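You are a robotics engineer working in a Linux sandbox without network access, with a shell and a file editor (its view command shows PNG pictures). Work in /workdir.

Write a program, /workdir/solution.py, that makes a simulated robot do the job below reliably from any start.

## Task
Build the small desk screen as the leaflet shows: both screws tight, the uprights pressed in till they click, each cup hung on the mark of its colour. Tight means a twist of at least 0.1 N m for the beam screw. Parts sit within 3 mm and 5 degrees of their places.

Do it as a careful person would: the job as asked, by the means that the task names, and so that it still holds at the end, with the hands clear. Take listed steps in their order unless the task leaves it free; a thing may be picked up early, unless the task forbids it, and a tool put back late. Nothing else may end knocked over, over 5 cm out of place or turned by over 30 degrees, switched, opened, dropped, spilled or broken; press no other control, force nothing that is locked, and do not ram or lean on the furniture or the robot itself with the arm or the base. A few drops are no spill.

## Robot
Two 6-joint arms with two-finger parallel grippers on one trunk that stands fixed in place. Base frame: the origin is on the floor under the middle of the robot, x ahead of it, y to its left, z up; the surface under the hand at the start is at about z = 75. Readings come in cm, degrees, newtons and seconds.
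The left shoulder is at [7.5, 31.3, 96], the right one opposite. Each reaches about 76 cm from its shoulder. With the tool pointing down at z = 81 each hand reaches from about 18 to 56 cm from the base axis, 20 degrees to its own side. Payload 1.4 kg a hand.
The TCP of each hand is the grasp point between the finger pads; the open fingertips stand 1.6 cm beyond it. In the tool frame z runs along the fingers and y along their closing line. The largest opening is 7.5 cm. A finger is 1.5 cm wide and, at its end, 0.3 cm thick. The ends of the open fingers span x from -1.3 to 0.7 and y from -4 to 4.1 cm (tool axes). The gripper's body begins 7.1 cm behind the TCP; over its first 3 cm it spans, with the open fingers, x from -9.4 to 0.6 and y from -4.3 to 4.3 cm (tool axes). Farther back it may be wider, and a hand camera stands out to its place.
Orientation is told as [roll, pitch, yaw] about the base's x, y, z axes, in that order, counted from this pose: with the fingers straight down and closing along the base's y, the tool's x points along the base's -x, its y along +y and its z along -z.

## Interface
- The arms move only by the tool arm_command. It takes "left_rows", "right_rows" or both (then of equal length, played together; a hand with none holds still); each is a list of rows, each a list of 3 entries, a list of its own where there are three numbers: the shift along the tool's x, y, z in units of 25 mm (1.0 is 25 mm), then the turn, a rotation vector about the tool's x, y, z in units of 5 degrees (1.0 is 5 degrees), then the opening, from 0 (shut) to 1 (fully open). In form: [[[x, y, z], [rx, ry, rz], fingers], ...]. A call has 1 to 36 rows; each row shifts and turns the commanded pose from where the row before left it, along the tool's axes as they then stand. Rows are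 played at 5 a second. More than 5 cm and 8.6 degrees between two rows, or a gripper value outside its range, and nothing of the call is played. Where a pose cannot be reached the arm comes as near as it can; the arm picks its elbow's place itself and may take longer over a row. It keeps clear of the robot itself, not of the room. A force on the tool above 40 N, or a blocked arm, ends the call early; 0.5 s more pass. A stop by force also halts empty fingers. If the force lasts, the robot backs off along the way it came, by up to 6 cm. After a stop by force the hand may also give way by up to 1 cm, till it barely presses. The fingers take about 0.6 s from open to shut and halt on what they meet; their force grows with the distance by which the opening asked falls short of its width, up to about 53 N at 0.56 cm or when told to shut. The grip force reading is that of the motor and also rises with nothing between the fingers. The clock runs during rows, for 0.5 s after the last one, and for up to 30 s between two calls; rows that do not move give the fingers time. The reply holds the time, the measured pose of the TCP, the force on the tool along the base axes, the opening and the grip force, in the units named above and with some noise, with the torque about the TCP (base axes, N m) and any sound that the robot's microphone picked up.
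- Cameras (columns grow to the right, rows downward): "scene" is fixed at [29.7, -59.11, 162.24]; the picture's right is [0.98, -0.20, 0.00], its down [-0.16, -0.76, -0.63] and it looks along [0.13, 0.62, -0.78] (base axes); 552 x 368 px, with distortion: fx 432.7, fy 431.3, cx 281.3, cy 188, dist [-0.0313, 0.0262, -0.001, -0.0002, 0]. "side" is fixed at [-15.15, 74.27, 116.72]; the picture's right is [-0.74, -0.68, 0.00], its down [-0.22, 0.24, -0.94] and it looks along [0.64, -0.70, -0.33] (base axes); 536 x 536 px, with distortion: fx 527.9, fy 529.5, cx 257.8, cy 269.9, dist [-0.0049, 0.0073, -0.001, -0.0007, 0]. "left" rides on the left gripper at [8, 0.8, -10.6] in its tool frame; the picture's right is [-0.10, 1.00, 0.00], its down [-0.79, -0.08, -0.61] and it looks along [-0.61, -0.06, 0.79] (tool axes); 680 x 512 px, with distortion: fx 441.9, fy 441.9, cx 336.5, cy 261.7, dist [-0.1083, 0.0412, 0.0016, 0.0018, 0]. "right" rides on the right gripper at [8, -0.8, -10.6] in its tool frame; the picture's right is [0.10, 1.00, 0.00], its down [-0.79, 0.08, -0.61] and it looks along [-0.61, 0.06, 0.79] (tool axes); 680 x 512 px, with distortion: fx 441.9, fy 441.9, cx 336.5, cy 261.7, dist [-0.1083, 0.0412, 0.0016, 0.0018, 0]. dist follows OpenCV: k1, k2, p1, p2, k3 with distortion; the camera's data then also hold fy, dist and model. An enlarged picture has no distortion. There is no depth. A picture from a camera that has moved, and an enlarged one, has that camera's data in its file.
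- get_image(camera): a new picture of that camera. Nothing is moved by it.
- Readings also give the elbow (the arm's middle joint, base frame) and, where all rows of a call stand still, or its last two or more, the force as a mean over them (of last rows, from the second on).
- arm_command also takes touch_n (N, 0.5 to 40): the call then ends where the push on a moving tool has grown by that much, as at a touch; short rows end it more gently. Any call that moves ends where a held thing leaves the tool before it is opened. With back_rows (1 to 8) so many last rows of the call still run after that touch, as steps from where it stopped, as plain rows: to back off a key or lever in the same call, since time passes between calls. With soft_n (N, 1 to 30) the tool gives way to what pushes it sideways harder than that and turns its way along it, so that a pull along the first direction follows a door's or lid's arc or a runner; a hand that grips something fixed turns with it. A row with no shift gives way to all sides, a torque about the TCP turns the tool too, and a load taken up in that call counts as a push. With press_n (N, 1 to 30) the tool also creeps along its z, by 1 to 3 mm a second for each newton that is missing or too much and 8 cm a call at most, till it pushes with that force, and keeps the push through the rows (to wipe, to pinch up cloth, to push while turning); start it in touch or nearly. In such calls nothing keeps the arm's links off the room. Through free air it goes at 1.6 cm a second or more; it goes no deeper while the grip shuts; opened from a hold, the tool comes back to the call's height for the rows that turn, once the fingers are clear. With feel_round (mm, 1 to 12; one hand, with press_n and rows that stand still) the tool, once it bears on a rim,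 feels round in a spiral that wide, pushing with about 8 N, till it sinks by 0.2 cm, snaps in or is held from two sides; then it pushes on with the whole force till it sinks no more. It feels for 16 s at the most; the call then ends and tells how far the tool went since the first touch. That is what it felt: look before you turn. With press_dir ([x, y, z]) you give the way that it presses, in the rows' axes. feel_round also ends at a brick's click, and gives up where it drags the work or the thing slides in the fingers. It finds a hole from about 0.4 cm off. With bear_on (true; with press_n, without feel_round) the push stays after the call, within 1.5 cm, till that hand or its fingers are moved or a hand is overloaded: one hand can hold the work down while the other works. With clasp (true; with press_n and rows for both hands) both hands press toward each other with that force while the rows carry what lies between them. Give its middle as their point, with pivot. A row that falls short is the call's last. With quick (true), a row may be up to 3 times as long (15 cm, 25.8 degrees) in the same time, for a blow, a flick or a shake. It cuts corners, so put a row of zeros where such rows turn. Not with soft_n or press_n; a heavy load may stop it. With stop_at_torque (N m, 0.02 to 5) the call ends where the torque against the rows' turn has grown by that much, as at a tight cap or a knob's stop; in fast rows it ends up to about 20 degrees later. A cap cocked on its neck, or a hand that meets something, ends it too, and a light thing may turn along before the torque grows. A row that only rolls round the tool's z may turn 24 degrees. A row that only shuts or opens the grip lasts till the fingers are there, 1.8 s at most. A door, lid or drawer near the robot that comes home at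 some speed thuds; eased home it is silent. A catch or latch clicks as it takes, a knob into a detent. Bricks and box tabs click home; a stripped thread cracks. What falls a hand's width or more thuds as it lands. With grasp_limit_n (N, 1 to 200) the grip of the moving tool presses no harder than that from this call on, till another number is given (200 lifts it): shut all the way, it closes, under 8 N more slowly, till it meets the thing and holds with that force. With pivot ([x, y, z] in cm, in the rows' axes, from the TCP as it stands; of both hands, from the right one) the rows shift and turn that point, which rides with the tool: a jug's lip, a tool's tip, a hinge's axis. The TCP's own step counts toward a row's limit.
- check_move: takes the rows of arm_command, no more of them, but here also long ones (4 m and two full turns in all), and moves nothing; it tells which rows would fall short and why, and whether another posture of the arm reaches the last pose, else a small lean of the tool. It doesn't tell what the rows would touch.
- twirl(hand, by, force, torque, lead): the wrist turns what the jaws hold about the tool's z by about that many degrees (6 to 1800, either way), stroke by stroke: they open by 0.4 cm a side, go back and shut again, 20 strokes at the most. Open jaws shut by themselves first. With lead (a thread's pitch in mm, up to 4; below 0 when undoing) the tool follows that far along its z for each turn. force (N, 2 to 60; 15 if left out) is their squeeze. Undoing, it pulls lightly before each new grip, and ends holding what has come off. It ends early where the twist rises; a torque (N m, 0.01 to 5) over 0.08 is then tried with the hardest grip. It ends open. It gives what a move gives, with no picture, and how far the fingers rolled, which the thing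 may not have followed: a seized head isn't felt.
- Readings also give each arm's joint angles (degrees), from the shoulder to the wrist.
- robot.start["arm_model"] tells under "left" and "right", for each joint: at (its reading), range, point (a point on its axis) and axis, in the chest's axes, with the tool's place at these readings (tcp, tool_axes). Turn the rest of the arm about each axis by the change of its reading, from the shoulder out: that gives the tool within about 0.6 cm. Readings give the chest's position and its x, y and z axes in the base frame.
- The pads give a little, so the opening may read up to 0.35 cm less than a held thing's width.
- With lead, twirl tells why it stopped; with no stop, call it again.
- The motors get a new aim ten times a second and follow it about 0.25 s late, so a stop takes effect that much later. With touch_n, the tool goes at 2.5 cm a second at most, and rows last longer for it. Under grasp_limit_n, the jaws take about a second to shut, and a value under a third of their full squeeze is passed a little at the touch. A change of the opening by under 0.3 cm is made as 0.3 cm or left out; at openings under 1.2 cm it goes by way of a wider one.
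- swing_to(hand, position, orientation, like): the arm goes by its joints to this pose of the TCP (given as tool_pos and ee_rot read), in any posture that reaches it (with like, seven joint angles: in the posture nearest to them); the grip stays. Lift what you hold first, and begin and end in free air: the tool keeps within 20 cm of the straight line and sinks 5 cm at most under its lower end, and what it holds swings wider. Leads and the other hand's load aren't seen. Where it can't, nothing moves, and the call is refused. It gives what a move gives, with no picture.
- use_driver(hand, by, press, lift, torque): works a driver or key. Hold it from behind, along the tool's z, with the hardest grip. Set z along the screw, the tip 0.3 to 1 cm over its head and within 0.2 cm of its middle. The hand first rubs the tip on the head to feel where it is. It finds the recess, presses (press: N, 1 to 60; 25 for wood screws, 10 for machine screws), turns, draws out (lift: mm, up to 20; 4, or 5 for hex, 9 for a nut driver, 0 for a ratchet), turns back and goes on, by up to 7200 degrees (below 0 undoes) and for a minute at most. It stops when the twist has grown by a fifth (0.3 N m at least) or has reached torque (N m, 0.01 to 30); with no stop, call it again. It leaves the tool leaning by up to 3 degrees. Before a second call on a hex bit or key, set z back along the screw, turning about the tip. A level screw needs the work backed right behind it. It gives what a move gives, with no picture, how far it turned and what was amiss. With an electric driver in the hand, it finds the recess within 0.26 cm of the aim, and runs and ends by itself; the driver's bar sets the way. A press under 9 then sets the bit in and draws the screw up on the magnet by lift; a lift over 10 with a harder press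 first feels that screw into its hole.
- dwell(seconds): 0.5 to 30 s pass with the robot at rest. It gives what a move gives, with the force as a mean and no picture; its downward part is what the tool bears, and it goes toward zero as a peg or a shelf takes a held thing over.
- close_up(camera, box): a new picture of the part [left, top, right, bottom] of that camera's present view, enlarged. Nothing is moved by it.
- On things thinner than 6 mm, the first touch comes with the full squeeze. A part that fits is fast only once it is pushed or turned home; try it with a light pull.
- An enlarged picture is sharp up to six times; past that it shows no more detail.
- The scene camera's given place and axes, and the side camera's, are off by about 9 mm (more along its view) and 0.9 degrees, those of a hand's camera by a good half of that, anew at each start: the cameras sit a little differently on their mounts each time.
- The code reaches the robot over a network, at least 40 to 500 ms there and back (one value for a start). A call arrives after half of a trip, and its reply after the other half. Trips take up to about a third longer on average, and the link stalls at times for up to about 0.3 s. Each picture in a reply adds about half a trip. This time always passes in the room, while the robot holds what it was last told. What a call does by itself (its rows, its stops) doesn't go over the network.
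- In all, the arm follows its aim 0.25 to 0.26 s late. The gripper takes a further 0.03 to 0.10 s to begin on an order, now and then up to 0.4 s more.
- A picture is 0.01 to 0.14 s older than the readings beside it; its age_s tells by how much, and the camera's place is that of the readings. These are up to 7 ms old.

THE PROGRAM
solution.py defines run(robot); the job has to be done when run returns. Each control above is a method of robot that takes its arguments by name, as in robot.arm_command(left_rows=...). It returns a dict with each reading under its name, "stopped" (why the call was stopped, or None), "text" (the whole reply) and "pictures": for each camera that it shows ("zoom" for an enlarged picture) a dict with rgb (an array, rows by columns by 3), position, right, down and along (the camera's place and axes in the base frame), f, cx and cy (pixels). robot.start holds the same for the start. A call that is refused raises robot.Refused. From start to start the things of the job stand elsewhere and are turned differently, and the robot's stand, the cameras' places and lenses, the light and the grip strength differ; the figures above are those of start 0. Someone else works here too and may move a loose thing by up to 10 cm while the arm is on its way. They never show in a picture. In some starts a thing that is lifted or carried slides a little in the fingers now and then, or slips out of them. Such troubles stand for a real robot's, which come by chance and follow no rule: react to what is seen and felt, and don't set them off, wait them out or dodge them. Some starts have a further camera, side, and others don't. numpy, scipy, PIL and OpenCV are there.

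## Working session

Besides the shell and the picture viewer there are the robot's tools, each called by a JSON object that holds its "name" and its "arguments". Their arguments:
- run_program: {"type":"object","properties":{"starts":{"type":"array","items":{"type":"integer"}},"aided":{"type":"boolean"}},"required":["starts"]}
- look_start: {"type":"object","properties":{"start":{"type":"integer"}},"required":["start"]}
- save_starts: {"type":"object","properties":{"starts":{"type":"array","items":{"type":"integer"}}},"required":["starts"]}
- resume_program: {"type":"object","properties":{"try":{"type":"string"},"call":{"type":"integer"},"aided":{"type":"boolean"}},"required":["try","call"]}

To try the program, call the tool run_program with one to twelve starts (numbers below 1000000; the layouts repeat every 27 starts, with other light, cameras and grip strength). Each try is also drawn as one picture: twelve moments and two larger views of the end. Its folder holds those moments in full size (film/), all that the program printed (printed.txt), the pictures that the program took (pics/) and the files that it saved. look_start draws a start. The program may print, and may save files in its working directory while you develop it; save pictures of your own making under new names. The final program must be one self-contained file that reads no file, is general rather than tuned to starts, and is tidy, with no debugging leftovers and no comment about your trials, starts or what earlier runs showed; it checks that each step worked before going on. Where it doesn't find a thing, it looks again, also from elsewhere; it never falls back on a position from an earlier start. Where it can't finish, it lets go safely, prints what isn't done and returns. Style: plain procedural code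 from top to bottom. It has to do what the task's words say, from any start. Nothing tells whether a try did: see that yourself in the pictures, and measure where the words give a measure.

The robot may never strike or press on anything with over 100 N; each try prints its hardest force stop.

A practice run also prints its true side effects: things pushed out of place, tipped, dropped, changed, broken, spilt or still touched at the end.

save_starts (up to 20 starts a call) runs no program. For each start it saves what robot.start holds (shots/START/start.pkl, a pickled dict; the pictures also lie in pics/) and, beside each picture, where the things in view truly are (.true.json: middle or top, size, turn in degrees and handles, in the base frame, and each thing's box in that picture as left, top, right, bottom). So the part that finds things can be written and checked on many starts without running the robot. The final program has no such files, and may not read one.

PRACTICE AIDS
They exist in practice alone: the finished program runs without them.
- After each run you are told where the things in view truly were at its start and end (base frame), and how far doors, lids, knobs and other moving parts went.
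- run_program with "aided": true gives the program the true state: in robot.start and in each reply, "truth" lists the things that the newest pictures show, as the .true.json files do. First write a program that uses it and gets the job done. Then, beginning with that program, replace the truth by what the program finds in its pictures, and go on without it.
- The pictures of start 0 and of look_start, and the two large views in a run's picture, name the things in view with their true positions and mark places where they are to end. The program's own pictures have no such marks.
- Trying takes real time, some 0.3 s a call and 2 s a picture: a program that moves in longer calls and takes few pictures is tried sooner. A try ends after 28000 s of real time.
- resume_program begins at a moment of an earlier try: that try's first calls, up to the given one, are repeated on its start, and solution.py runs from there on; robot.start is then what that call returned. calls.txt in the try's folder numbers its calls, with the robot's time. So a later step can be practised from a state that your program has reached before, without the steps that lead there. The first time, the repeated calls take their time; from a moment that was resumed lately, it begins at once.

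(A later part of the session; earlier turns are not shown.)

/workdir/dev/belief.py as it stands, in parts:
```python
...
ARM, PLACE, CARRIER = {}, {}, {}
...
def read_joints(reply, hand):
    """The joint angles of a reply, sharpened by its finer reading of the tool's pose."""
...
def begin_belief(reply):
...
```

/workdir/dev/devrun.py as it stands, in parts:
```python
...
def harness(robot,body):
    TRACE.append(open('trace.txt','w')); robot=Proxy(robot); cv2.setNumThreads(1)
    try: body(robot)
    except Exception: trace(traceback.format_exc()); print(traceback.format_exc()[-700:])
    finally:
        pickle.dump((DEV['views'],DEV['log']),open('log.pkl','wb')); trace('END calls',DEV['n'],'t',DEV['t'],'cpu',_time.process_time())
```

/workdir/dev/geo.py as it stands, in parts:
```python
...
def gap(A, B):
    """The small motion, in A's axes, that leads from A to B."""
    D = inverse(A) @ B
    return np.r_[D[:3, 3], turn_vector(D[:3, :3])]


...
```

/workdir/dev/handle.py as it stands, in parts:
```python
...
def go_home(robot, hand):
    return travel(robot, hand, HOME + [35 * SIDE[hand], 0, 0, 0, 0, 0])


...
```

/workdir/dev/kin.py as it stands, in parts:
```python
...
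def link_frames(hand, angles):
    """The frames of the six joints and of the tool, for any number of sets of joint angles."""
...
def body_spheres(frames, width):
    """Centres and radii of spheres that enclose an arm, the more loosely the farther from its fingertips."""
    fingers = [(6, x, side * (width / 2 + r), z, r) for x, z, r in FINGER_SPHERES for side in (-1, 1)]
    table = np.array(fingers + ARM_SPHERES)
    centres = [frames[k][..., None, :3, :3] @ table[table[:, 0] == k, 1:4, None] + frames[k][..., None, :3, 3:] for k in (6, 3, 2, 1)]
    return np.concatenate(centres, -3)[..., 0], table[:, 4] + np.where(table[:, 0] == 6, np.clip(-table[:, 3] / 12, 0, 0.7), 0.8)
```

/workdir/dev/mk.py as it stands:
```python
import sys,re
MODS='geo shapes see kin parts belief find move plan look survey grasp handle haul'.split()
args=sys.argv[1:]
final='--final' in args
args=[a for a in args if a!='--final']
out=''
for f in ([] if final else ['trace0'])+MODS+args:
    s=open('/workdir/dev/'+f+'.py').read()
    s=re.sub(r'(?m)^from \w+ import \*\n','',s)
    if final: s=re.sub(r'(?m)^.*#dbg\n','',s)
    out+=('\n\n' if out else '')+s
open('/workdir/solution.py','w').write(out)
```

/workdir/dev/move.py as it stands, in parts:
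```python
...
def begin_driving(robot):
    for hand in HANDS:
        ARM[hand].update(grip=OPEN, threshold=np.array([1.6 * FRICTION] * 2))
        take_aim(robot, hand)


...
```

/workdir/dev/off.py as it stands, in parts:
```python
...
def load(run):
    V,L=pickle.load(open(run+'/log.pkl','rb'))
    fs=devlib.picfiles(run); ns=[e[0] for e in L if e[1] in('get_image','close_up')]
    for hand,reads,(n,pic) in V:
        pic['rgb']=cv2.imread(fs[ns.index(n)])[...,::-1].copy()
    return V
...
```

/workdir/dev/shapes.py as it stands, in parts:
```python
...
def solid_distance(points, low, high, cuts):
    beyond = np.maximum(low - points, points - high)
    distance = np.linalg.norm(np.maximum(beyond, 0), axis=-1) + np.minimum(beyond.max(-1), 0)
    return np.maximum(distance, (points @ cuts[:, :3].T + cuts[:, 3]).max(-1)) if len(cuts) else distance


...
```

View /workdir/runs/016_start0/film.png

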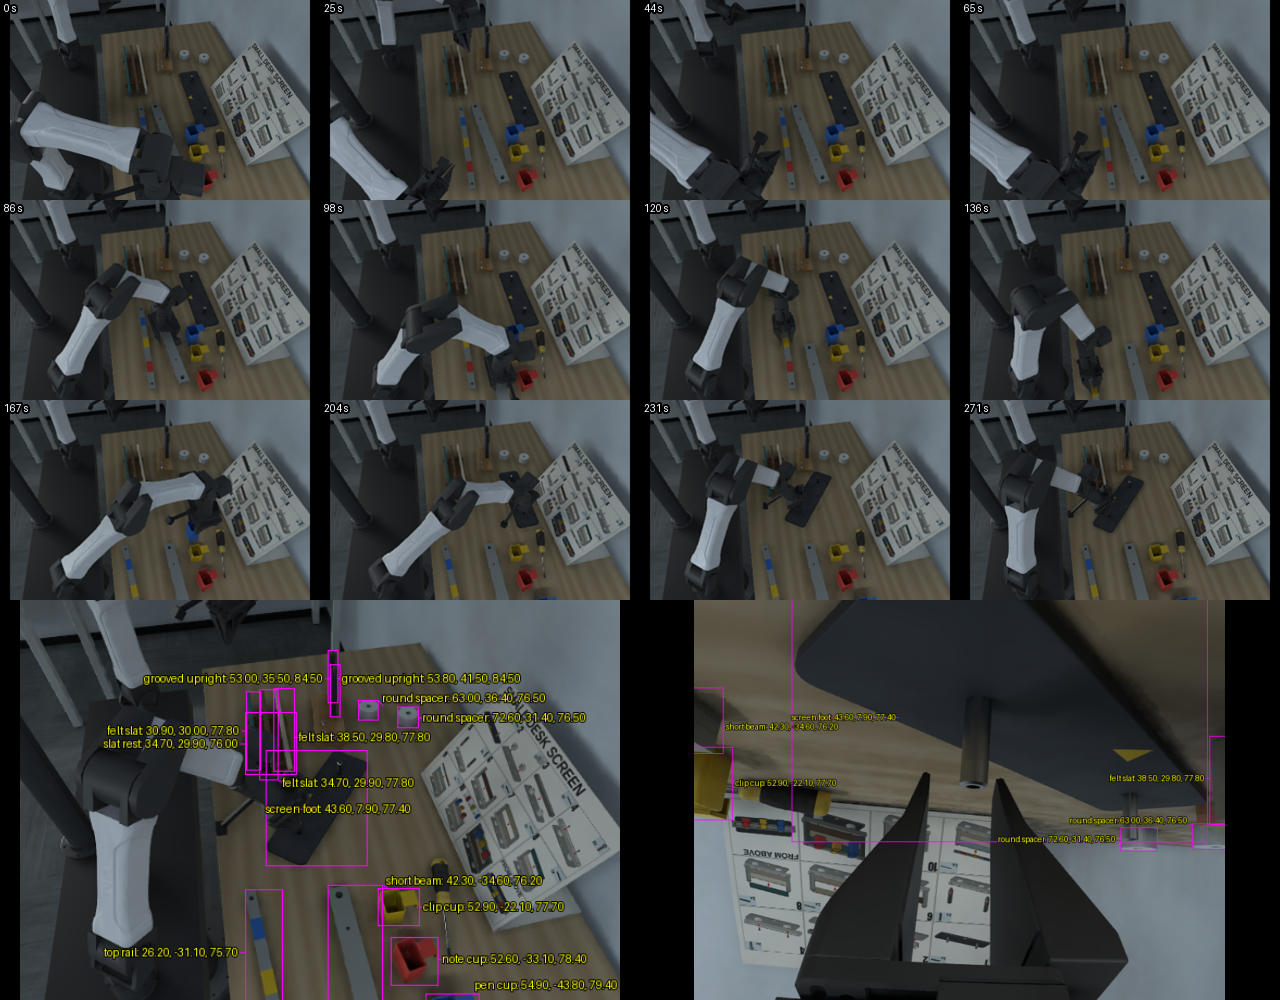

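```bash
cd /workdir; sed -n '/CHECKPOINT survey/,$p' runs/016*/trace.txt | grep -v "follow\|SHOW" | cut -c1-190
```

```text
CHECKPOINT survey call 25 t 57.90 cpu 14.90
  travel left [35.00 0.00 105.00 65.00 0.00 0.00] corners 2
  track left 19 miss [0.17 -0.22 -0.02 0.08 -0.13 0.17]
  haul plan [39.82 -0.75 -153.49] 0.88 3.85
  grasp right foot merit 9.59 7.63 8.00 at [10.00 0.00 3.06] lean 35.00 1.20
  parking beam [42.68 -35.14 -90.16] 3.22
  grasp right beam merit 11.20 8.00 8.00 at [0.00 0.00 2.00] lean 0.00 4.00
  travel right [29.33 41.23 88.06 52.16 3.57 64.31] corners 2
  track right 37 miss [-0.06 -0.25 -0.07 -0.16 0.40 -0.04]
  is there beam 0.99 0.48
  track right 5 miss [-0.02 -0.26 -0.07 0.37 0.40 0.12]
  is there beam 1.00 0.48
  track right 4 miss [-0.23 -0.18 -0.43 0.31 0.22 0.12]
   settle right [-0.04 0.21 0.39 -0.17 0.30 -0.14]
    pulse right [0.34 0.40 0.25 -0.16 0.28 0.00] got [1.06 0.97 0.19 -0.44 -0.09 0.03] thr [0.80 1.26 1.67 1.30 1.82 1.60]
   settle right [0.36 -0.14 -0.32 0.42 0.03 0.61]
    pulse right [-0.39 -0.38 -0.14 0.36 -0.45 -0.28] got [-0.84 -0.86 -0.12 0.44 -0.42 -0.20] thr [0.80 1.26 1.62 1.43 1.66 1.82]
   settle right [-0.02 0.14 0.26 -0.13 -0.04 0.09]
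    pulse right [0.00 0.34 0.19 -0.19 0.40 -0.02] got [0.08 0.32 0.70 -0.35 0.40 -0.11] thr [0.80 1.31 1.47 1.00 1.82 1.57]
   settle right [-0.12 -0.23 -0.14 0.48 -0.12 -0.03]
    pulse right [0.00 -0.21 -0.21 -0.25 -0.00 0.24] got [0.04 -0.33 -0.04 -0.31 0.04 0.62] thr [0.80 0.99 1.76 0.88 1.66 1.18]
   settle right [-0.02 -0.01 0.02 -0.01 0.14 0.39]
  gripped beam 3.97 4.00 [0.01 -0.02 -0.02 0.10 -0.17 -0.39]
  track right 5 miss [0.03 1.28 0.51 -0.65 0.09 0.04]
  track right 6 miss [0.02 1.46 0.17 -0.45 0.11 -0.04]
  in hand beam [-0.03 -0.05 -0.08 0.58 -0.71 -0.60] 3.97
  travel right [-2.06 34.22 102.95 45.52 3.98 90.54] corners 3
  track right 19 miss [-0.04 1.18 0.18 0.10 0.41 -0.04]
  track right 8 miss [0.09 -0.49 -0.16 1.64 -0.26 -0.04]
  track right 8 miss [0.04 0.23 -0.12 -0.07 0.02 -0.06]
  is there beam 1.00 0.28
CHECKPOINT parked_beam call 47 t 106.20 cpu 17.74
  parking rail [24.83 -31.44 -90.14] 2.49
  grasp right rail merit 9.53 8.00 8.00 at [0.00 0.00 2.05] lean 25.00 2.20
  travel right [44.01 46.92 88.05 66.00 -13.27 38.88] corners 3
  track right 21 miss [-0.10 -0.26 -0.27 -0.02 0.38 0.22]
  is there rail 1.00 0.98
  track right 5 miss [-0.12 0.11 -0.43 0.43 0.46 0.12]
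  is there rail 0.99 1.00
  track right 4 miss [-0.20 -0.46 0.23 0.21 0.40 0.42]
   settle right [-0.20 -0.07 0.25 0.39 0.22 0.30]
    pulse right [-0.00 0.37 0.04 -0.45 0.02 -0.00] got [-0.11 0.46 0.53 -0.61 0.00 -0.00] thr [0.80 1.10 1.27 0.80 1.86 1.57]
   settle right [-0.24 -0.20 -0.21 0.63 0.01 0.29]
    pulse right [0.35 -0.28 -0.29 -0.28 0.04 -0.22] got [0.20 -0.21 -0.90 -0.09 0.06 -0.11] thr [1.63 1.16 1.56 1.00 1.82 1.85]
   settle right [0.08 0.20 0.15 0.01 0.80 0.01]
    pulse right [0.00 0.24 0.22 0.27 0.11 -0.17] got [-0.22 0.34 0.11 0.38 0.19 -0.10] thr [0.80 0.87 1.41 1.20 1.63 2.03]
   settle right [0.00 0.01 -0.01 0.54 0.49 0.14]
  gripped rail 2.16 2.20 [-0.00 -0.01 0.01 -0.54 -0.49 -0.14]
  track right 5 miss [0.04 0.78 -0.14 -0.98 -0.01 -0.01]
  track right 6 miss [-0.10 0.82 -0.32 -0.83 0.07 0.05]
  in hand rail [-0.02 -0.03 0.04 0.74 -0.30 -0.09] 2.16
  travel right [23.29 17.22 142.20 32.67 -19.51 66.59] corners 2
  track right 23 miss [-0.19 0.01 0.30 -0.47 1.11 0.10]
  track right 9 miss [-0.15 -0.65 0.03 1.28 0.33 -0.01]
  track right 8 miss [-0.19 -0.06 -0.38 -0.23 -0.09 0.17]
  is there rail 0.98 0.97
CHECKPOINT parked_rail call 66 t 141.60 cpu 20.31
  parking pen [54.63 -44.39 -89.67] 2.94
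  grasp right pen merit 10.70 8.00 8.00 at [0.00 -1.33 7.20] lean 10.00 4.60
  travel right [16.44 53.11 49.28 69.67 1.68 -11.87] corners 3
  track right 27 miss [-0.16 -0.21 -0.49 0.10 0.21 0.08]
  is there pen 0.85 0.56
  track right 7 miss [-0.07 -0.15 -0.70 0.37 0.25 -0.02]
  is there pen 0.82 0.72
  track right 6 miss [-0.03 -0.42 0.39 -0.41 0.21 -0.05]
   settle right [0.11 -0.13 0.28 0.22 0.36 -0.02]
    pulse right [-0.04 0.35 0.12 -0.09 -0.45 0.20] got [-0.10 1.07 -0.72 0.10 -0.23 0.24] thr [0.80 0.80 1.54 1.20 1.87 1.08]
   settle right [0.11 -0.06 -0.25 0.12 0.02 0.01]
    pulse right [-0.00 -0.32 -0.03 0.45 -0.07 0.03] got [-0.01 0.01 -0.97 0.72 -0.09 0.01] thr [0.80 1.38 1.36 0.91 1.84 1.12]
   settle right [0.34 -0.05 0.13 0.07 0.27 0.01]
    pulse right [0.00 0.13 0.22 0.39 0.00 0.00] got [0.03 0.08 -0.05 0.36 0.00 -0.02] thr [0.80 0.90 1.67 0.97 1.84 2.03]
   settle right [0.19 -0.03 0.11 -0.00 -0.11 0.02]
    pulse right [0.00 0.11 0.16 0.16 0.00 -0.00] got [-0.04 0.00 -0.07 0.32 0.01 0.02] thr [0.80 1.13 1.80 0.80 1.84 2.03]
   settle right [0.10 0.00 0.15 -0.05 -0.36 0.02]
    pulse right [0.00 0.15 0.14 -0.12 0.25 -0.21] got [-0.03 0.21 -0.00 -0.08 0.22 -0.30] thr [0.80 0.98 1.93 1.28 1.68 1.79]
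   settle right [0.03 0.03 -0.01 -0.09 -0.56 -0.10]
  gripped pen 4.54 4.60 [-0.04 -0.03 0.01 0.09 0.54 0.11]
  track right 5 miss [0.05 0.68 -0.48 0.10 0.01 -0.02]
  track right 6 miss [0.02 0.73 -0.35 -0.31 -0.02 -0.01]
  in hand pen [-0.01 0.02 0.04 0.73 -0.30 0.07] 4.54
  travel right [-16.92 64.48 34.32 74.20 6.08 14.78] corners 5
  track right 30 miss [0.01 0.10 -1.15 0.07 -0.49 -0.38]
  track right 11 miss [-0.02 0.29 -1.48 1.12 0.00 -0.05]
  track right 11 miss [0.03 1.25 -0.42 0.13 -0.05 0.08]
  is there pen 0.87 0.63
CHECKPOINT parked_pen call 87 t 184.80 cpu 23.53
CHECKPOINT clear call 87 t 184.80 cpu 23.53
  haul plan [40.41 2.21 -159.96] 1.50 3.88
  grasp right foot merit 9.57 8.00 7.75 at [10.00 0.00 3.03] lean 40.00 1.20
  travel right [23.42 54.19 65.94 21.39 7.27 3.05] corners 4
  track right 28 miss [-0.10 -0.04 -0.65 0.71 -0.13 -0.15]
  is there foot 0.88 1.00
  track right 7 miss [-0.08 -0.16 -0.10 0.15 -0.00 -0.20]
  is there foot 0.97 0.99
  track right 5 miss [-0.00 0.03 -0.82 0.08 0.10 -0.03]
   settle right [0.68 0.14 0.23 -0.10 0.73 -0.03]
    pulse right [0.03 0.34 0.29 0.36 0.35 -0.08] got [-0.05 1.06 -0.72 0.41 0.42 -0.34] thr [2.26 0.80 2.07 0.80 1.53 1.38]
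   settle right [0.10 0.03 -0.26 0.20 -0.00 -0.36]
    pulse right [0.00 -0.37 0.12 0.45 0.02 0.25] got [-0.04 0.00 -0.16 0.33 0.09 0.23] thr [0.80 1.61 2.20 1.00 1.37 1.18]
   settle right [0.09 0.00 -0.21 0.30 -0.16 -0.32]
    pulse right [-0.00 -0.31 0.11 0.45 -0.26 0.06] got [0.00 -0.04 -0.14 0.26 -0.31 -0.00] thr [0.80 1.84 2.33 1.20 1.73 1.34]
   settle right [0.09 0.03 -0.17 0.22 -0.29 -0.33]
    pulse right [0.00 -0.22 0.11 0.43 0.24 0.05] got [-0.03 0.08 -0.18 0.42 0.01 0.01] thr [0.80 2.07 2.46 1.20 1.58 1.45]
   settle right [0.01 0.02 -0.13 0.24 -0.57 -0.34]
  track right 6 miss [-0.44 1.34 -1.17 -2.95 -0.75 1.22]
  haul [60.75 6.46] -91.91 force [-9.46 1.60 -0.01] slip [0.02 0.05 -0.02 5.74 -3.04 4.70] 0.99 1.16
  haul plan [40.64 1.73 -159.12] 1.44 3.33
  track right 6 miss [-0.26 0.77 -0.13 -2.70 -1.47 -0.25]
  haul [59.51 6.54] -95.60 force [-11.00 1.93 -0.01] slip [0.10 0.06 -0.09 5.41 -2.48 5.58] 0.98 1.16
  haul plan [39.41 2.65 -156.89] 1.28 3.34
  track right 5 miss [-0.45 0.63 -0.24 -1.69 -2.04 -0.47]
  haul [58.68 6.82] -97.70 force [-12.19 2.85 -0.01] slip [0.12 0.07 -0.08 5.64 -1.73 5.16] 0.96 1.16
  haul plan [40.37 2.60 -156.12] 1.16 2.89
  track right 6 miss [-0.07 0.52 -0.22 -1.32 -2.14 -0.66]
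  haul [57.45 7.01] -101.90 force [-13.07 3.63 -0.01] slip [0.21 0.08 -0.12 5.43 -1.44 5.14] 0.96 1.19
  haul plan [39.92 2.92 -155.33] 1.13 3.03
  track right 6 miss [0.07 0.44 -0.24 -0.55 -2.10 -1.15]
  haul [55.94 7.42] -106.62 force [-13.40 4.20 -0.01] slip [0.33 0.09 -0.19 5.46 -1.07 5.47] 0.95 1.19
  haul plan [39.45 2.52 -155.84] 0.97 2.60
  track right 5 miss [0.64 0.58 -0.05 -1.65 -2.00 -0.69]
  haul [54.75 7.80] -110.40 force [-13.67 3.83 -0.01] slip [0.43 0.08 -0.23 3.75 -1.80 3.84] 0.96 1.16
  haul plan [40.87 2.58 -148.72] 0.91 2.48
  track right 5 miss [0.55 0.46 0.48 -2.03 -2.20 -0.55]
  haul [53.30 8.17] -115.11 force [-13.84 3.82 -0.01] slip [0.56 0.09 -0.27 4.23 -2.04 4.42] 0.96 1.19
  haul plan [40.64 2.78 -147.44] 1.02 2.25
  track right 5 miss [1.07 0.44 0.42 -1.92 -1.81 -0.43]
  haul [51.94 8.58] -120.30 force [-13.53 3.13 -0.01] slip [0.62 0.09 -0.30 2.17 -1.99 2.49] 0.93 1.19
  haul plan [40.45 3.18 -146.96] 1.13 2.17
  track right 5 miss [1.17 0.90 0.18 -3.24 -1.94 0.92]
  haul [50.22 8.98] -123.91 force [-13.67 2.09 -0.01] slip [0.77 0.02 -0.40 2.46 -2.51 2.94] 0.90 1.19
  haul plan [39.12 3.16 -144.28] 4.57 1.55
  track right 5 miss [0.99 0.74 -0.34 -1.30 -1.24 0.17]
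  haul [48.55 9.26] -127.76 force [-13.41 1.27 -0.01] slip [0.76 0.07 -0.38 2.26 -1.53 2.55] 0.92 1.19
  haul plan [39.29 3.46 -141.10] 10.88 0.88
  track right 5 miss [1.04 0.92 -0.07 -2.47 -2.04 1.14]
  haul [46.94 9.37] -130.80 force [-13.58 0.49 -0.01] slip [0.84 0.07 -0.42 1.99 -2.41 2.31] 0.92 1.19
  haul plan [38.37 2.88 -142.22] 11.88 0.85
  track right 6 miss [1.40 1.05 -0.43 -3.64 0.80 2.39]
  haul [45.40 8.62] -131.06 force [-13.23 -2.04 -0.01] slip [1.06 0.03 -0.54 -2.63 -0.75 -0.83] 0.88 1.19
  haul plan [38.41 3.32 -142.53] 6.16 1.55
  track right 6 miss [1.76 0.78 -0.11 -3.09 1.76 2.47]
  haul [44.29 7.79] -130.69 force [-12.10 -4.80 -0.01] slip [1.20 -0.04 -0.63 -4.53 0.28 -3.24] 0.94 1.19
  haul plan [39.77 2.73 -131.58] 4.05 2.01
REPLY 124 arm_command right hand out of reach, approached as far as the arm can: row 4 (row 4: the arm would meet the robot's body; short by 0.5 cm and 1.0 degrees)
  track right 6 miss [1.15 2.69 -2.92 -3.46 2.12 4.38]
  haul [44.07 7.83] -130.45 force [-12.72 -8.44 -0.01] slip [1.20 -0.04 -0.63 -4.82 -0.20 -3.10] 0.93 1.22
REPLY 126 arm_command right hand out of reach, approached as far as the arm can: row 2 (row 2: the arm would meet the robot's body; short by 0.3 cm and 1.0 degrees) | stops so far: 1 | stopp
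STOPPED right stopped in row 3 (right hand): the arm was blocked; the commanded pose is now the measured one
  track right 6 miss [1.43 2.90 -3.90 -3.69 2.10 5.76]
  haul [44.06 7.98] -130.46 force [-13.76 -12.72 -0.01] slip [1.22 -0.08 -0.61 -5.00 -0.31 -5.60] 0.88 1.19
REPLY 128 arm_command right hand out of reach, approached as far as the arm can: row 4 (row 4: the arm would meet the robot's body; short by 2.9 cm and 6.0 degrees) | stops so far: 1
  track right 6 miss [1.15 2.84 -2.95 -2.79 1.56 6.20]
  haul [44.19 7.66] -130.62 force [-14.58 -15.74 -0.01] slip [1.22 -0.07 -0.60 -5.22 -0.71 -5.64] 0.91 1.19
REPLY 130 arm_command right hand out of reach, approached as far as the arm can: row 3 (row 3: the arm would meet the robot's body; short by 0.6 cm and 1.0 degrees) | stops so far: 2 | stopp
STOPPED right stopped in row 4 (right hand): the arm was blocked; the commanded pose is now the measured one
  track right 6 miss [1.43 3.16 -4.02 -4.88 2.66 8.73]
  haul [44.08 7.97] -130.59 force [-13.65 -17.25 -0.01] slip [1.21 -0.13 -0.55 -5.44 -0.74 -7.53] 0.81 1.19
REPLY 132 arm_command right hand out of reach, approached as far as the arm can: row 3 (row 3: the arm would meet the robot's body; short by 0.6 cm and 1.0 degrees) | stops so far: 2
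  track right 6 miss [1.15 2.73 -2.26 -4.12 1.36 7.95]
  haul [44.23 7.59] -130.64 force [-12.94 -17.79 -0.01] slip [1.25 -0.09 -0.60 -5.67 -1.10 -6.98] 0.94 1.19
REPLY 134 arm_command stops so far: 3 | stopped in row 9 (right hand): the arm was blocked; the commanded pose is now the measured one
STOPPED right stopped in row 9 (right hand): the arm was blocked; the commanded pose is now the measured one
  track right 6 miss [1.23 2.77 -2.97 -6.38 2.79 8.66]
  haul [44.24 7.76] -130.85 force [-12.08 -18.39 -0.01] slip [1.26 -0.12 -0.57 -5.80 -1.19 -6.95] 0.85 1.19
REPLY 136 arm_command right hand out of reach, approached as far as the arm can: row 4 (row 4: the arm would meet the robot's body; short by 2.8 cm and 6.0 degrees) | stops so far: 4 | stopp
STOPPED right stopped in row 5 (right hand): the arm was blocked; the commanded pose is now the measured one
  track right 6 miss [1.22 2.35 -1.49 -6.83 2.29 9.07]
  haul [44.24 7.74] -130.96 force [-11.30 -18.88 -0.00] slip [1.25 -0.14 -0.54 -6.35 -1.46 -7.25] 0.83 1.19
REPLY 138 arm_command right hand out of reach, approached as far as the arm can: row 4 (row 4: the arm would meet the robot's body; short by 2.8 cm and 6.0 degrees) | stops so far: 5 | stopp
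STOPPED right stopped in row 5 (right hand): the arm was blocked; the commanded pose is now the measured one
  track right 6 miss [1.16 1.74 0.07 -8.47 2.34 10.06]
  haul [44.14 7.49] -130.66 force [-10.67 -19.24 -0.00] slip [1.30 -0.12 -0.58 -6.60 -1.84 -7.48] 0.93 1.19
REPLY 140 arm_command right hand out of reach, approached as far as the arm can: row 4 (row 4: the arm would meet the robot's body; short by 2.7 cm and 6.0 degrees) | stops so far: 6 | stopp
STOPPED right stopped in row 5 (right hand): the arm was blocked; the commanded pose is now the measured one
  track right 6 miss [1.05 1.94 -0.08 -9.27 2.64 11.02]
  haul [44.13 7.51] -130.90 force [-10.24 -19.47 -0.00] slip [1.24 -0.16 -0.50 -7.27 -2.12 -7.92] 0.86 1.19
REPLY 142 arm_command right hand out of reach, approached as far as the arm can: row 4 (row 4: the arm would meet the robot's body; short by 3.1 cm and 6.0 degrees) | stops so far: 7 | stopp
STOPPED right stopped in row 5 (right hand): the arm was blocked; the commanded pose is now the measured one
  track right 7 miss [0.98 1.14 1.84 -11.14 2.61 11.91]
  haul [43.89 7.08] -130.37 force [-9.89 -19.65 -0.00] slip [1.30 -0.13 -0.55 -7.20 -2.50 -8.11] 0.94 1.19
REPLY 144 arm_command right hand out of reach, approached as far as the arm can: row 4 (row 4: the arm would meet the robot's body; short by 2.0 cm and 4.0 degrees) | stops so far: 8 | stopp
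STOPPED right stopped in row 5 (right hand): the arm was blocked; the commanded pose is now the measured one
  track right 7 miss [0.84 1.88 0.47 -10.77 2.84 12.55]
  haul [43.87 7.07] -130.38 force [-9.80 -19.70 -0.00] slip [1.29 -0.14 -0.54 -7.36 -2.46 -8.29] 0.89 1.19
REPLY 146 arm_command right hand out of reach, approached as far as the arm can: row 4 (row 4: the arm would meet the robot's body; short by 1.5 cm and 3.0 degrees) | stops so far: 9 | stopp
STOPPED right stopped in row 5 (right hand): the arm was blocked; the commanded pose is now the measured one
  track right 7 miss [0.78 1.79 0.83 -11.26 3.01 12.92]
  haul [43.90 7.03] -130.41 force [-9.75 -19.72 -0.00] slip [1.30 -0.14 -0.55 -7.61 -2.58 -8.52] 0.97 1.19
REPLY 148 arm_command stops so far: 9
REPLY 149 arm_command stops so far: 9
REPLY 150 arm_command stops so far: 9
  track right 8 miss [0.03 0.55 0.18 0.53 -0.30 -0.03]
  is there foot 0.92 0.98
CHECKPOINT haul call 151 t 270.70 cpu 32.88
END calls 151 t 270.70 cpu 32.88
```

```bash
cd /workdir/dev; python3 - <<'E'
from devrun import *
np.set_printoptions(precision=1,suppress=True,linewidth=170)
V,L=pickle.load(open('/workdir/runs/016_start0/log.pkl','rb'))
for n,name,k,r,aims in L:
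    if 100<=n<=130 and 'right_tool_pos' in r:
        print(n,read_joints(r,'right'),'aim(prev)',aims['right'],np.array(r['right_tool_pos']),np.array(r['right_ft_force']),np.array(r['right_elbow']))
E
grep -n "REPLY 126" ../runs/016*/trace.txt; cat ../runs/016*/calls.txt | sed -n 120,128p | cut -c1-300
```

```text
100 [27.6 58.1 71.8 10.7 -4.6 -9.8] aim(prev) [28.7 59.8 68.2 19.2  1.1 -7.5] [58.5 -3.2 77.5] [13.5  0.1  0.4] [ 27.6 -18.7 109.9]
102 [ 28.8  56.8  74.1  11.1  -6.9 -12.1] aim(prev) [ 30.6  57.1  74.5  20.   -0.3 -10.9] [57.3 -3.1 77.4] [13.  -2.1 -1.5] [ 27.1 -18.4 110.5]
104 [ 30.9  54.   79.4   9.9 -10.6 -17. ] aim(prev) [ 32.5  56.1  77.1  20.3  -1.3 -13. ] [55.2 -2.7 77.3] [12.6 -2.8  0.4] [ 26.  -18.  111.5]
106 [ 33.6  51.4  84.   10.  -15.  -23.5] aim(prev) [ 34.7  53.4  82.6  19.   -4.1 -17.8] [52.8 -2.1 77.3] [13.  -2.9  0.2] [ 24.9 -17.5 112.5]
108 [ 35.7  48.9  89.    7.7 -17.2 -26.4] aim(prev) [ 37.7  50.9  87.2  18.3  -7.8 -23.8] [50.8 -1.6 77.2] [12.1 -3.4  0.5] [ 23.8 -17.2 113.3]
110 [ 38.9  47.4  91.6   9.5 -22.3 -34. ] aim(prev) [ 39.5  48.2  92.1  15.5  -9.5 -27.2] [48.5 -0.9 77.1] [12.5 -1.1  1.5] [ 22.7 -16.5 113.9]
112 [ 41.7  45.9  94.   10.9 -24.8 -39.1] aim(prev) [ 42.7  46.9  94.1  18.9 -14.5 -34.7] [46.2 -0.2 77.1] [13.8 -0.1 -0.1] [ 21.7 -16.  114.4]
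114 [ 45.1  44.8  96.   13.4 -29.  -46.4] aim(prev) [ 45.   45.3  96.5  20.  -17.1 -39.7] [43.8  0.5 77.1] [14.   2.3 -0.4] [ 20.6 -15.4 114.7]
116 [ 47.9  44.5  95.3  18.9 -30.9 -53.6] aim(prev) [ 48.   43.7  98.6  23.5 -21.4 -48.1] [41.6  1.2 77.2] [10.7 -0.9 -0.5] [ 19.8 -14.8 114.8]
118 [ 50.9  43.8  96.7  21.5 -33.8 -59.7] aim(prev) [ 50.8  43.6  96.7  27.4 -24.2 -54.2] [39.5  1.5 77.1] [14.5  3.1 -0.6] [ 18.8 -14.3 115.1]
120 [ 51.   39.  105.8  13.7 -29.9 -54.8] aim(prev) [ 53.5  42.6  99.6  31.  -26.4 -61.1] [37.7  0.8 77.1] [12.4  9.7 -0.4] [ 17.7 -15.5 116.5]
122 [ 50.9  36.  111.4   9.9 -27.9 -51.4] aim(prev) [ 52.1  37.8 109.4  23.7 -24.4 -56.2] [36.4 -0.1 77. ] [10.1 11.   0. ] [ 17.1 -16.4 117.4]
124 [ 51.2  35.8 112.5   8.8 -28.3 -51.2] aim(prev) [ 50.9  35.4 115.2  20.7 -24.7 -52.6] [36.2 -0.3 76.9] [12.7 11.6  0.2] [ 16.9 -16.4 117.4]
126 [ 51.4  36.  111.9   8.1 -28.3 -49. ] aim(prev) [ 50.9  33.4 119.5  22.4 -28.2 -55.1] [36.5  0.2 77. ] [1.2 0.6 0. ] [ 16.9 -16.3 117.4]
128 [ 51.1  35.8 112.9   7.9 -28.7 -48.4] aim(prev) [ 51.4  35.8 111.7   8.1 -28.3 -49. ] [36.4 -0.6 76.8] [ 9.4 10.4  2.3] [ 17.  -16.4 117.4]
130 [ 51.5  36.  112.2   7.4 -28.3 -46.9] aim(prev) [ 49.5  34.2 122.   26.7 -30.8 -52.8] [36.5  0.1 77. ] [-0.8 -2.3  0.4] [ 16.9 -16.3 117.4]
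411:REPLY 126 arm_command right hand out of reach, approached as far as the arm can: row 2 (row 2: the arm would meet the robot's body; short by 0.3 cm and 1.0 degrees) | stops so far: 1 | stopped in row 3 (right hand): the arm was blocked; the commanded pose is now the measured one
120 236.2 s arm_command
121 236.3 s get_image
122 239.1 s arm_command
123 239.1 s get_image
124 240.9 s arm_command
125 240.9 s get_image
126 242.7 s arm_command
127 242.8 s get_image
128 244.4 s arm_command
```

```bash
cd /workdir; python3 - <<'E'
import cv2,numpy as np,glob
a=cv2.imread('start0/pics/000_side.png'); a=(255*(a/255.)**0.6).astype(np.uint8)
fs=sorted(glob.glob('runs/016_start0/film/*')); print(fs)
b=cv2.imread(fs[11]); b=(255*(b/255.)**0.6).astype(np.uint8); b=cv2.resize(b,(804,536))
cv2.imwrite('/tmp/g.png',np.hstack([a,b]))
E
grep -l "meet the robot" runs/*/trace.txt runs/*/printed.txt
```

```text
['runs/016_start0/film/00_0s.png', 'runs/016_start0/film/01_25s.png', 'runs/016_start0/film/02_44s.png', 'runs/016_start0/film/03_65s.png', 'runs/016_start0/film/04_86s.png', 'runs/016_start0/film/05_98s.png', 'runs/016_start0/film/06_120s.png', 'runs/016_start0/film/07_136s.png', 'runs/016_start0/film/08_167s.png', 'runs/016_start0/film/09_204s.png', 'runs/016_start0/film/10_231s.png', 'runs/016_start0/film/11_271s.png']
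runs/015_start0/trace.txt
runs/016_start0/trace.txt
```

View /tmp/g.png

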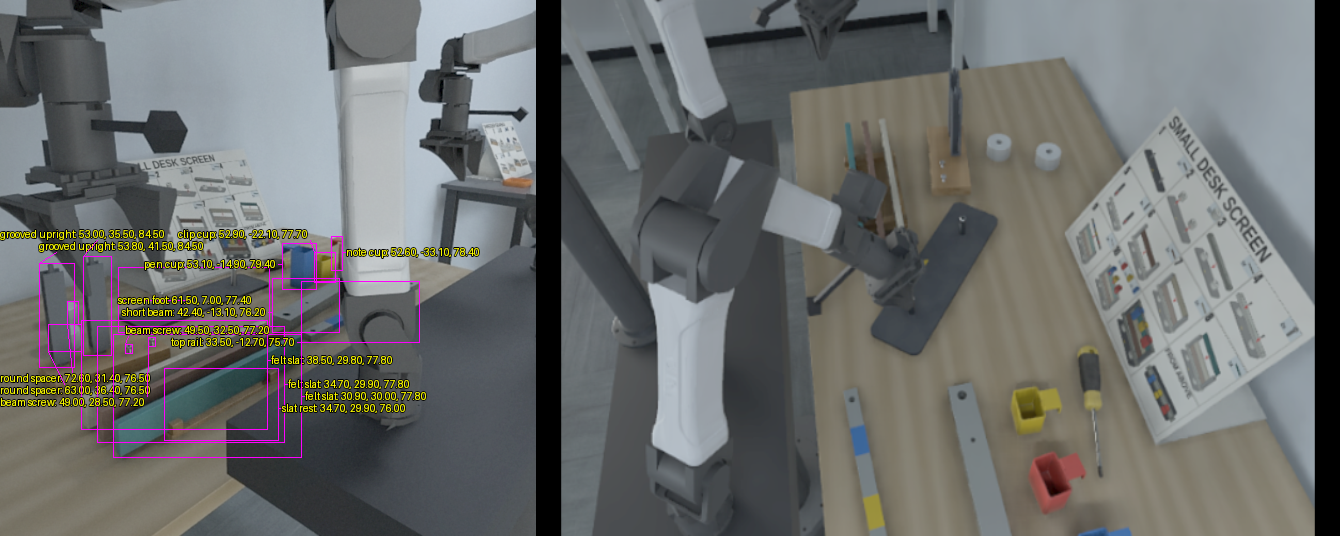

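```bash
cd /workdir/dev; grep -n "meet the robot" ../runs/015*/trace.txt | cut -c1-250 | head -3; cat > x2.py <<'E'
def body(robot):
    begin_belief(robot.start); begin_driving(robot)
    go_home(robot,'left'); go_home(robot,'right')
    rng=np.random.default_rng(0); out=[]
    hand='right'
    while len(out)<700:
        q=rng.uniform([-40,-20,60,-60,-70,-110],[90,80,158,85,70,110])
        fr=link_frames(hand,q); T=fr[6]
        c,r=body_spheres(fr,7.5)
        if T[2,3]<76 or T[2,3]>115 or c[:,0][c[:,2]<110].min()>28 or T[2,2]>-0.2: continue
        step=gap(link_frames(hand,ARM[hand]['aim'])[6],T)
        try: rep=robot.r.check_move(right_rows=[[(step[:3]/2.5).tolist(),(step[3:]/5).tolist(),1.0]])
        except robot.Refused as e: rep={'text':'REFUSED '+str(e)}
        out.append((q,rep['text']))
    pickle.dump(out,open('probe.pkl','wb'))
def run(robot): harness(robot,body)
E
python3 mk.py devrun x2
```

```text
318:REPLY 47 arm_command right hand out of reach, approached as far as the arm can: row 3 (row 3: the arm would meet the robot's body; short by 0.6 cm and 2.0 degrees)
321:REPLY 48 arm_command right hand out of reach, approached as far as the arm can: row 1 (row 1: the arm would meet the robot's body; short by 2.3 cm and 6.0 degrees)
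324:REPLY 49 arm_command right hand out of reach, approached as far as the arm can: row 1 (row 1: the arm would meet the robot's body; short by 1.9 cm and 4.0 degrees)
```

{"name": "run_program", "arguments": {"starts": [0], "aided": true}}

```text
start 0: the program ran to its end; ended at 60 s after 704 calls; force stops 0; side effects: none; picture: runs/017_start0/film.png
truly, at the start (base frame, cm): screen foot middle [61.5, 7.0, 77.4], turned -90.0 degrees; round spacer middle [72.6, 31.4, 76.5], turned -164.0 degrees; round spacer middle [63.0, 36.4, 76.5], turned -167.0 degrees; short beam middle [42.4, -13.1, 76.2], turned -84.0 degrees; felt slat middle [34.7, 29.9, 77.8], turned -92.0 degrees; felt slat middle [38.5, 29.8, 77.8], turned -92.0 degrees; felt slat middle [30.9, 30.0, 77.8], turned -92.0 degrees; top rail middle [33.5, -12.7, 75.7], turned -92.0 degrees; pen cup middle [53.1, -14.9, 79.4], turned -84.0 degrees; clip cup middle [52.9, -22.1, 77.7], turned -92.0 degrees; note cup middle [52.6, -33.1, 78.4], turned -83.0 degrees; beam screw middle [49.5, 32.5, 77.2], turned 172.0 degrees; grooved upright middle [53.8, 41.5, 84.5], turned -98.0 degrees; beam screw middle [49.0, 28.5, 77.2], turned 172.0 degrees; grooved upright middle [53.0, 35.5, 84.5], turned -98.0 degrees; slat rest middle [34.7, 29.9, 76.0], turned -92.0 degrees
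truly, at the end (base frame, cm): screen foot middle [61.5, 7.0, 77.4], turned -90.0 degrees; round spacer middle [72.6, 31.4, 76.5], turned -164.0 degrees; round spacer middle [63.0, 36.4, 76.5], turned -167.0 degrees; short beam middle [42.4, -13.1, 76.2], turned -84.0 degrees; felt slat middle [34.7, 29.9, 77.8], turned -92.0 degrees; felt slat middle [38.5, 29.8, 77.8], turned -92.0 degrees; felt slat middle [30.9, 30.0, 77.8], turned -92.0 degrees; top rail middle [33.5, -12.7, 75.7], turned -92.0 degrees; pen cup middle [53.1, -14.9, 79.4], turned -84.0 degrees; clip cup middle [52.9, -22.1, 77.7], turned -92.0 degrees; note cup middle [52.6, -33.1, 78.4], turned -83.0 degrees; beam screw middle [49.5, 32.5, 77.2], turned 172.0 degrees; grooved upright middle [53.8, 41.5, 84.5], turned -98.0 degrees; beam screw middle [49.0, 28.5, 77.2], turned 172.0 degrees; grooved upright middle [53.0, 35.5, 84.5], turned -98.0 degrees; slat rest middle [34.7, 29.9, 76.0], turned -92.0 degrees
```

```bash
cd /workdir/dev; python3 - <<'E'
import pickle,re,collections,glob
O=pickle.load(open(glob.glob('/workdir/runs/017*')[0]+'/probe.pkl','rb'))
c=collections.Counter(re.sub(r'[-\d.]+','#',t)[:300] for q,t in O)
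for k,v in c.most_common(14): print(v,repr(k))
E
```

```text
503 'every row is in reach'
119 "right hand would fall short: row # (row #: the arm would meet the robot's body; short by # cm and # degrees; no clear posture reaches the last pose from here)"
42 "right hand would fall short: row # (row #: the arm would meet the robot's body; short by # cm and # degrees; no clear posture reaches the last pose from here; it does with the tool turned by [#, #, #] degrees about the base axes)"
19 'right hand would fall short: row # (row #: joint # at its end (# is at the shoulder); short by # cm and # degrees; another posture of the arm reaches the last pose)'
7 "right hand would fall short: row # (row #: the arm would meet the robot's body; short by # cm and # degrees; another posture of the arm reaches the last pose)"
6 'right hand would fall short: row # (row #: joint # at its end (# is at the shoulder); short by # cm and # degrees; no clear posture reaches the last pose from here; it does with the tool turned by [#, #, #] degrees about the base axes)'
3 'right hand would fall short: row # (row #: joint # at its end (# is at the shoulder); short by # cm and # degrees; no clear posture reaches the last pose from here)'
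1 'right hand would fall short: row # (row #: the arm would meet the other arm; short by # cm and # degrees; no clear posture reaches the last pose from here)'
```

```bash
cd /workdir/dev; cat > t5.py <<'E'
from plan import *
import pickle,glob,re
np.set_printoptions(precision=1,suppress=True,linewidth=170)
O=pickle.load(open(glob.glob('/workdir/runs/017*')[0]+'/probe.pkl','rb'))
O=[(q,t) for q,t in O if 'joint' not in t and 'other arm' not in t]
Q=np.array([q for q,t in O]); bad=np.array(["body" in t for q,t in O])
fr=link_frames('right',Q); c,r=body_spheres(fr,7.5)
best=[]
for xm in np.arange(8,24,1.):
  for zm in np.arange(86,100,1.):
    for ym in(35,45,60):
      d=(solid_distance(c,np.array([-40,-ym,0]),np.array([xm,ym,zm]),())-r).min(1)
      best.append((((d<0)!=bad).sum(),((d>0)&bad).sum(),xm,zm,ym))
best.sort(); print(len(Q),bad.sum(),best[:8])
_,_,xm,zm,ym=best[0]
D=(solid_distance(c,np.array([-40,-ym,0]),np.array([xm,ym,zm]),())-r); d=D.min(1)
for k in np.flatnonzero((d<0)!=bad): print(bad[k],Q[k],round(d[k],1),D[k].argmin(),c[k,D[k].argmin()],re.findall(r'short by ([\d.]+)',O[k][1]))
E
python3 t5.py
```

```text
671 168 [(np.int64(29), np.int64(17), np.float64(15.0), np.float64(88.0), 45), (np.int64(29), np.int64(17), np.float64(15.0), np.float64(88.0), 60), (np.int64(29), np.int64(24), np.float64(16.0), np.float64(86.0), 45), (np.int64(30), np.int64(13), np.float64(16.0), np.float64(88.0), 45), (np.int64(30), np.int64(15), np.float64(15.0), np.float64(89.0), 45), (np.int64(31), np.int64(13), np.float64(16.0), np.float64(88.0), 60), (np.int64(31), np.int64(15), np.float64(15.0), np.float64(89.0), 60), (np.int64(31), np.int64(19), np.float64(17.0), np.float64(86.0), 45)]
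True [ 84.7  16.9 114.2  26.1  48.8 -78. ] 2.2 34 [ 4.6  6.3 91.4] ['9.1']
False [-29.1  12.3 150.9   8.5  55.4  -8.9] -0.9 49 [ 16.3 -29.7  89.7] []
False [-27.9   4.2 138.8  61.8 -15.7  69.1] -1.7 3 [ 10.5 -40.3  86.5] []
False [ 56.5  33.1 140.3  21.9 -52.8  31.2] -0.4 46 [ 18.8 -10.7  87.3] []
False [ 72.6  31.9 132.9 -21.1 -39.8  76.6] -1.7 46 [15.7  1.1 90.4] []
True [85.8 24.2 96.6 19.8 29.  31.5] 2.8 49 [12.3  7.6 93.9] ['47.0']
False [ 28.7  -6.2 154.3  41.3 -20.4 101.5] -2.0 35 [ 14.2 -26.3  87. ] []
False [ 23.6  -0.9 140.1  68.7  16.9 -61. ] -1.6 3 [ 13.5 -15.5  86.5] []
True [ 74.1 -12.9 141.3  17.7  53.6 -31.6] 4.0 0 [-0.9 -2.8 92.1] ['27.8']
True [ 87.6 -19.6 134.9   2.7  25.7 -62.5] 7.5 60 [  6.  -29.3  99.8] ['6.4']
True [ -1.9   0.4 140.2  52.5 -15.2 -13.9] 1.9 0 [ 17.1 -37.7  85. ] ['2.7']
True [  1.6 -10.2 144.3  49.1 -68.5 -21.9] 5.0 49 [ 12.3 -32.7  96.1] ['1.0']
True [-26.6 -11.6 151.1  77.1 -37.7  33.8] 1.5 35 [ 10.8 -34.4  90.7] ['4.5']
False [-26.2 -18.5 154.6  25.2 -11.8 -28.1] -0.0 49 [ 15.7 -29.2  91. ] []
True [ 62.3   8.  129.5  14.9  21.6  54. ] 0.0 23 [16.4 -1.6 88.1] ['4.4']
False [ 63.1  27.1 135.9  30.  -45.4  73. ] -0.6 46 [17.4 -7.5 90.6] []
True [ 38.7 -19.6 141.4  44.2 -19.5  -5.4] 5.0 23 [ 20.1 -17.9  91.8] ['5.4']
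True [ 89.9  29.3  67.2  46.5   7.2 -93.4] 7.2 60 [  6.  -26.   99.5] ['23.0']
True [-18.7  41.8 133.   53.4  45.9   4.6] 1.2 0 [ 16.3 -22.9  79.9] ['1.4']
False [ 41.3  -7.1 149.1  35.   50.  -54.6] -0.6 32 [ 14.8 -14.6  88.7] []
False [-30.6  10.4 139.3  31.1  38.8  28.5] -1.9 49 [ 16.  -37.9  88.8] []
True [ 17.   13.2 136.   47.3  47.7 -32.1] 0.5 0 [ 15.7 -13.5  86.2] ['1.0']
True [ 84.2  -0.2 148.9 -36.   50.2 -52.3] 3.3 28 [ 0.7  1.3 93.1] ['37.1']
True [-27.3  24.7 154.6  25.8  61.6 -78.8] 0.9 42 [ 18.5 -30.1  83.2] ['2.2']
False [ 60.8   3.  143.4 -22.6 -11.6 -43.2] -1.6 49 [13.1 -1.4 89.5] []
True [-25.    5.4 155.5  40.1  61.9  25.8] 0.4 49 [  8.4 -29.2  91.5] ['12.0']
True [ 34.9 -15.7 134.1  66.1 -47.1 -14.9] 7.6 60 [  6.8 -29.5  99.9] ['0.7']
True [ 82.6  15.9 104.6  72.5  13.1 -73.4] 2.0 3 [ 1.2  1.5 90.2] ['2.7']
False [ 66.8  40.8 117.1  41.  -59.   11.2] -0.7 46 [18.5 -0.9 88.5] []
```

```bash
cd /workdir/dev; cat >> t5.py <<'E'
print()
for q in ([50.9,33.4,119.5,22.4,-28.2,-55.1],[50.9,35.4,115.2,20.7,-24.7,-52.6],[52.1,37.8,109.4,23.7,-24.4,-56.2],[51.4,36,111.9,8.1,-28.3,-49]):
    c,r=body_spheres(link_frames('right',np.array(q)),1.2)
    D=solid_distance(c,np.array([-40,-70,0]),np.array([15,70,88]),())-r
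    print(q,D.min(),D.argmin(),c[D.argmin()],'cam',c[49])
# label by the camera sphere only
c,r=body_spheres(fr,7.5)
D=solid_distance(c,np.array([-40,-70,0]),np.array([15,70,88]),())-r
for k in np.argsort(c[:,49,0]):
    if D[k].argmin()==49 and -3<D[k].min()<6: print(bad[k],c[k,49],round(D[k].min(),1),re.findall(r'short by ([\d.]+)',O[k][1]))
E
python3 t5.py | sed -n '/^$/,$p' | head -90
```

```text
[50.9, 33.4, 119.5, 22.4, -28.2, -55.1] -0.606529506578779 49 [17.5 -4.6 81.5] cam [17.5 -4.6 81.5]
[50.9, 35.4, 115.2, 20.7, -24.7, -52.6] 0.5785235725528413 49 [18.7 -2.7 81.8] cam [18.7 -2.7 81.8]
[52.1, 37.8, 109.4, 23.7, -24.4, -56.2] 1.3165689910140994 49 [19.4 -0.  82.1] cam [19.4 -0.  82.1]
[51.4, 36, 111.9, 8.1, -28.3, -49] 4.4755217894328805 49 [22.6  0.9 81.2] cam [22.6  0.9 81.2]
False [ 7.5 -6.5 94.2] 3.1 []
True [  8.4 -29.2  91.5] 0.4 ['12.0']
True [ 12.3 -32.7  96.1] 5.0 ['1.0']
True [12.3  7.6 93.9] 2.8 ['47.0']
True [ 12.5 -26.3  89. ] -2.1 ['19.9']
False [ 12.9 -19.1  94.2] 3.1 []
False [13.1 -1.4 89.5] -1.6 []
False [ 15.7 -29.2  91. ] -0.0 []
False [ 16.  -37.9  88.8] -1.9 []
False [ 16.  -12.8  94.5] 3.4 []
False [ 16.3 -29.7  89.7] -0.9 []
True [ 17.2 -32.5  82.8] -0.9 ['1.4']
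True [ 17.2 -18.3  82. ] -0.9 ['7.5']
True [ 17.3 -40.4  84. ] -0.8 ['2.8']
False [17.3 -2.7 91.2] 0.9 []
False [ 17.7 -15.4  91.3] 1.2 []
False [ 17.9 -18.9  94. ] 3.6 []
False [18.  -3.7 90.8] 1.0 []
False [ 18.1 -15.5  88.3] 0.0 []
False [ 18.6 -38.4  89.2] 0.7 []
False [18.7  4.1 94.8] 4.6 []
False [ 18.8 -33.6  90.3] 1.4 []
False [ 18.8 -28.2  90.1] 1.3 []
False [ 18.9 -16.2  93.6] 3.7 []
False [ 19.1 -57.8  91.7] 2.5 []
False [ 19.3 -16.9  92.9] 3.4 []
False [19.5  4.3 91. ] 2.3 []
False [ 19.7 -22.5  83.5] 1.6 []
False [ 19.9 -43.9  90.4] 2.4 []
False [ 20.1 -31.8  94. ] 4.8 []
False [ 20.5 -16.1  88.4] 2.4 []
False [21.1 -8.8 92.5] 4.5 []
False [ 21.2 -25.5  93.6] 5.3 []
False [ 21.5 -32.8  93.6] 5.5 []
False [22.  13.9 89.8] 4.1 []
False [22.  -4.1 91. ] 4.5 []
False [ 22.2 -28.6  88.2] 4.1 []
False [22.9 20.3 87.9] 4.8 []
False [ 23.3 -16.1  86.2] 5.2 []
False [23.7 10.7 87.9] 5.6 []
False [ 24.  -10.9  88.8] 5.9 []
```

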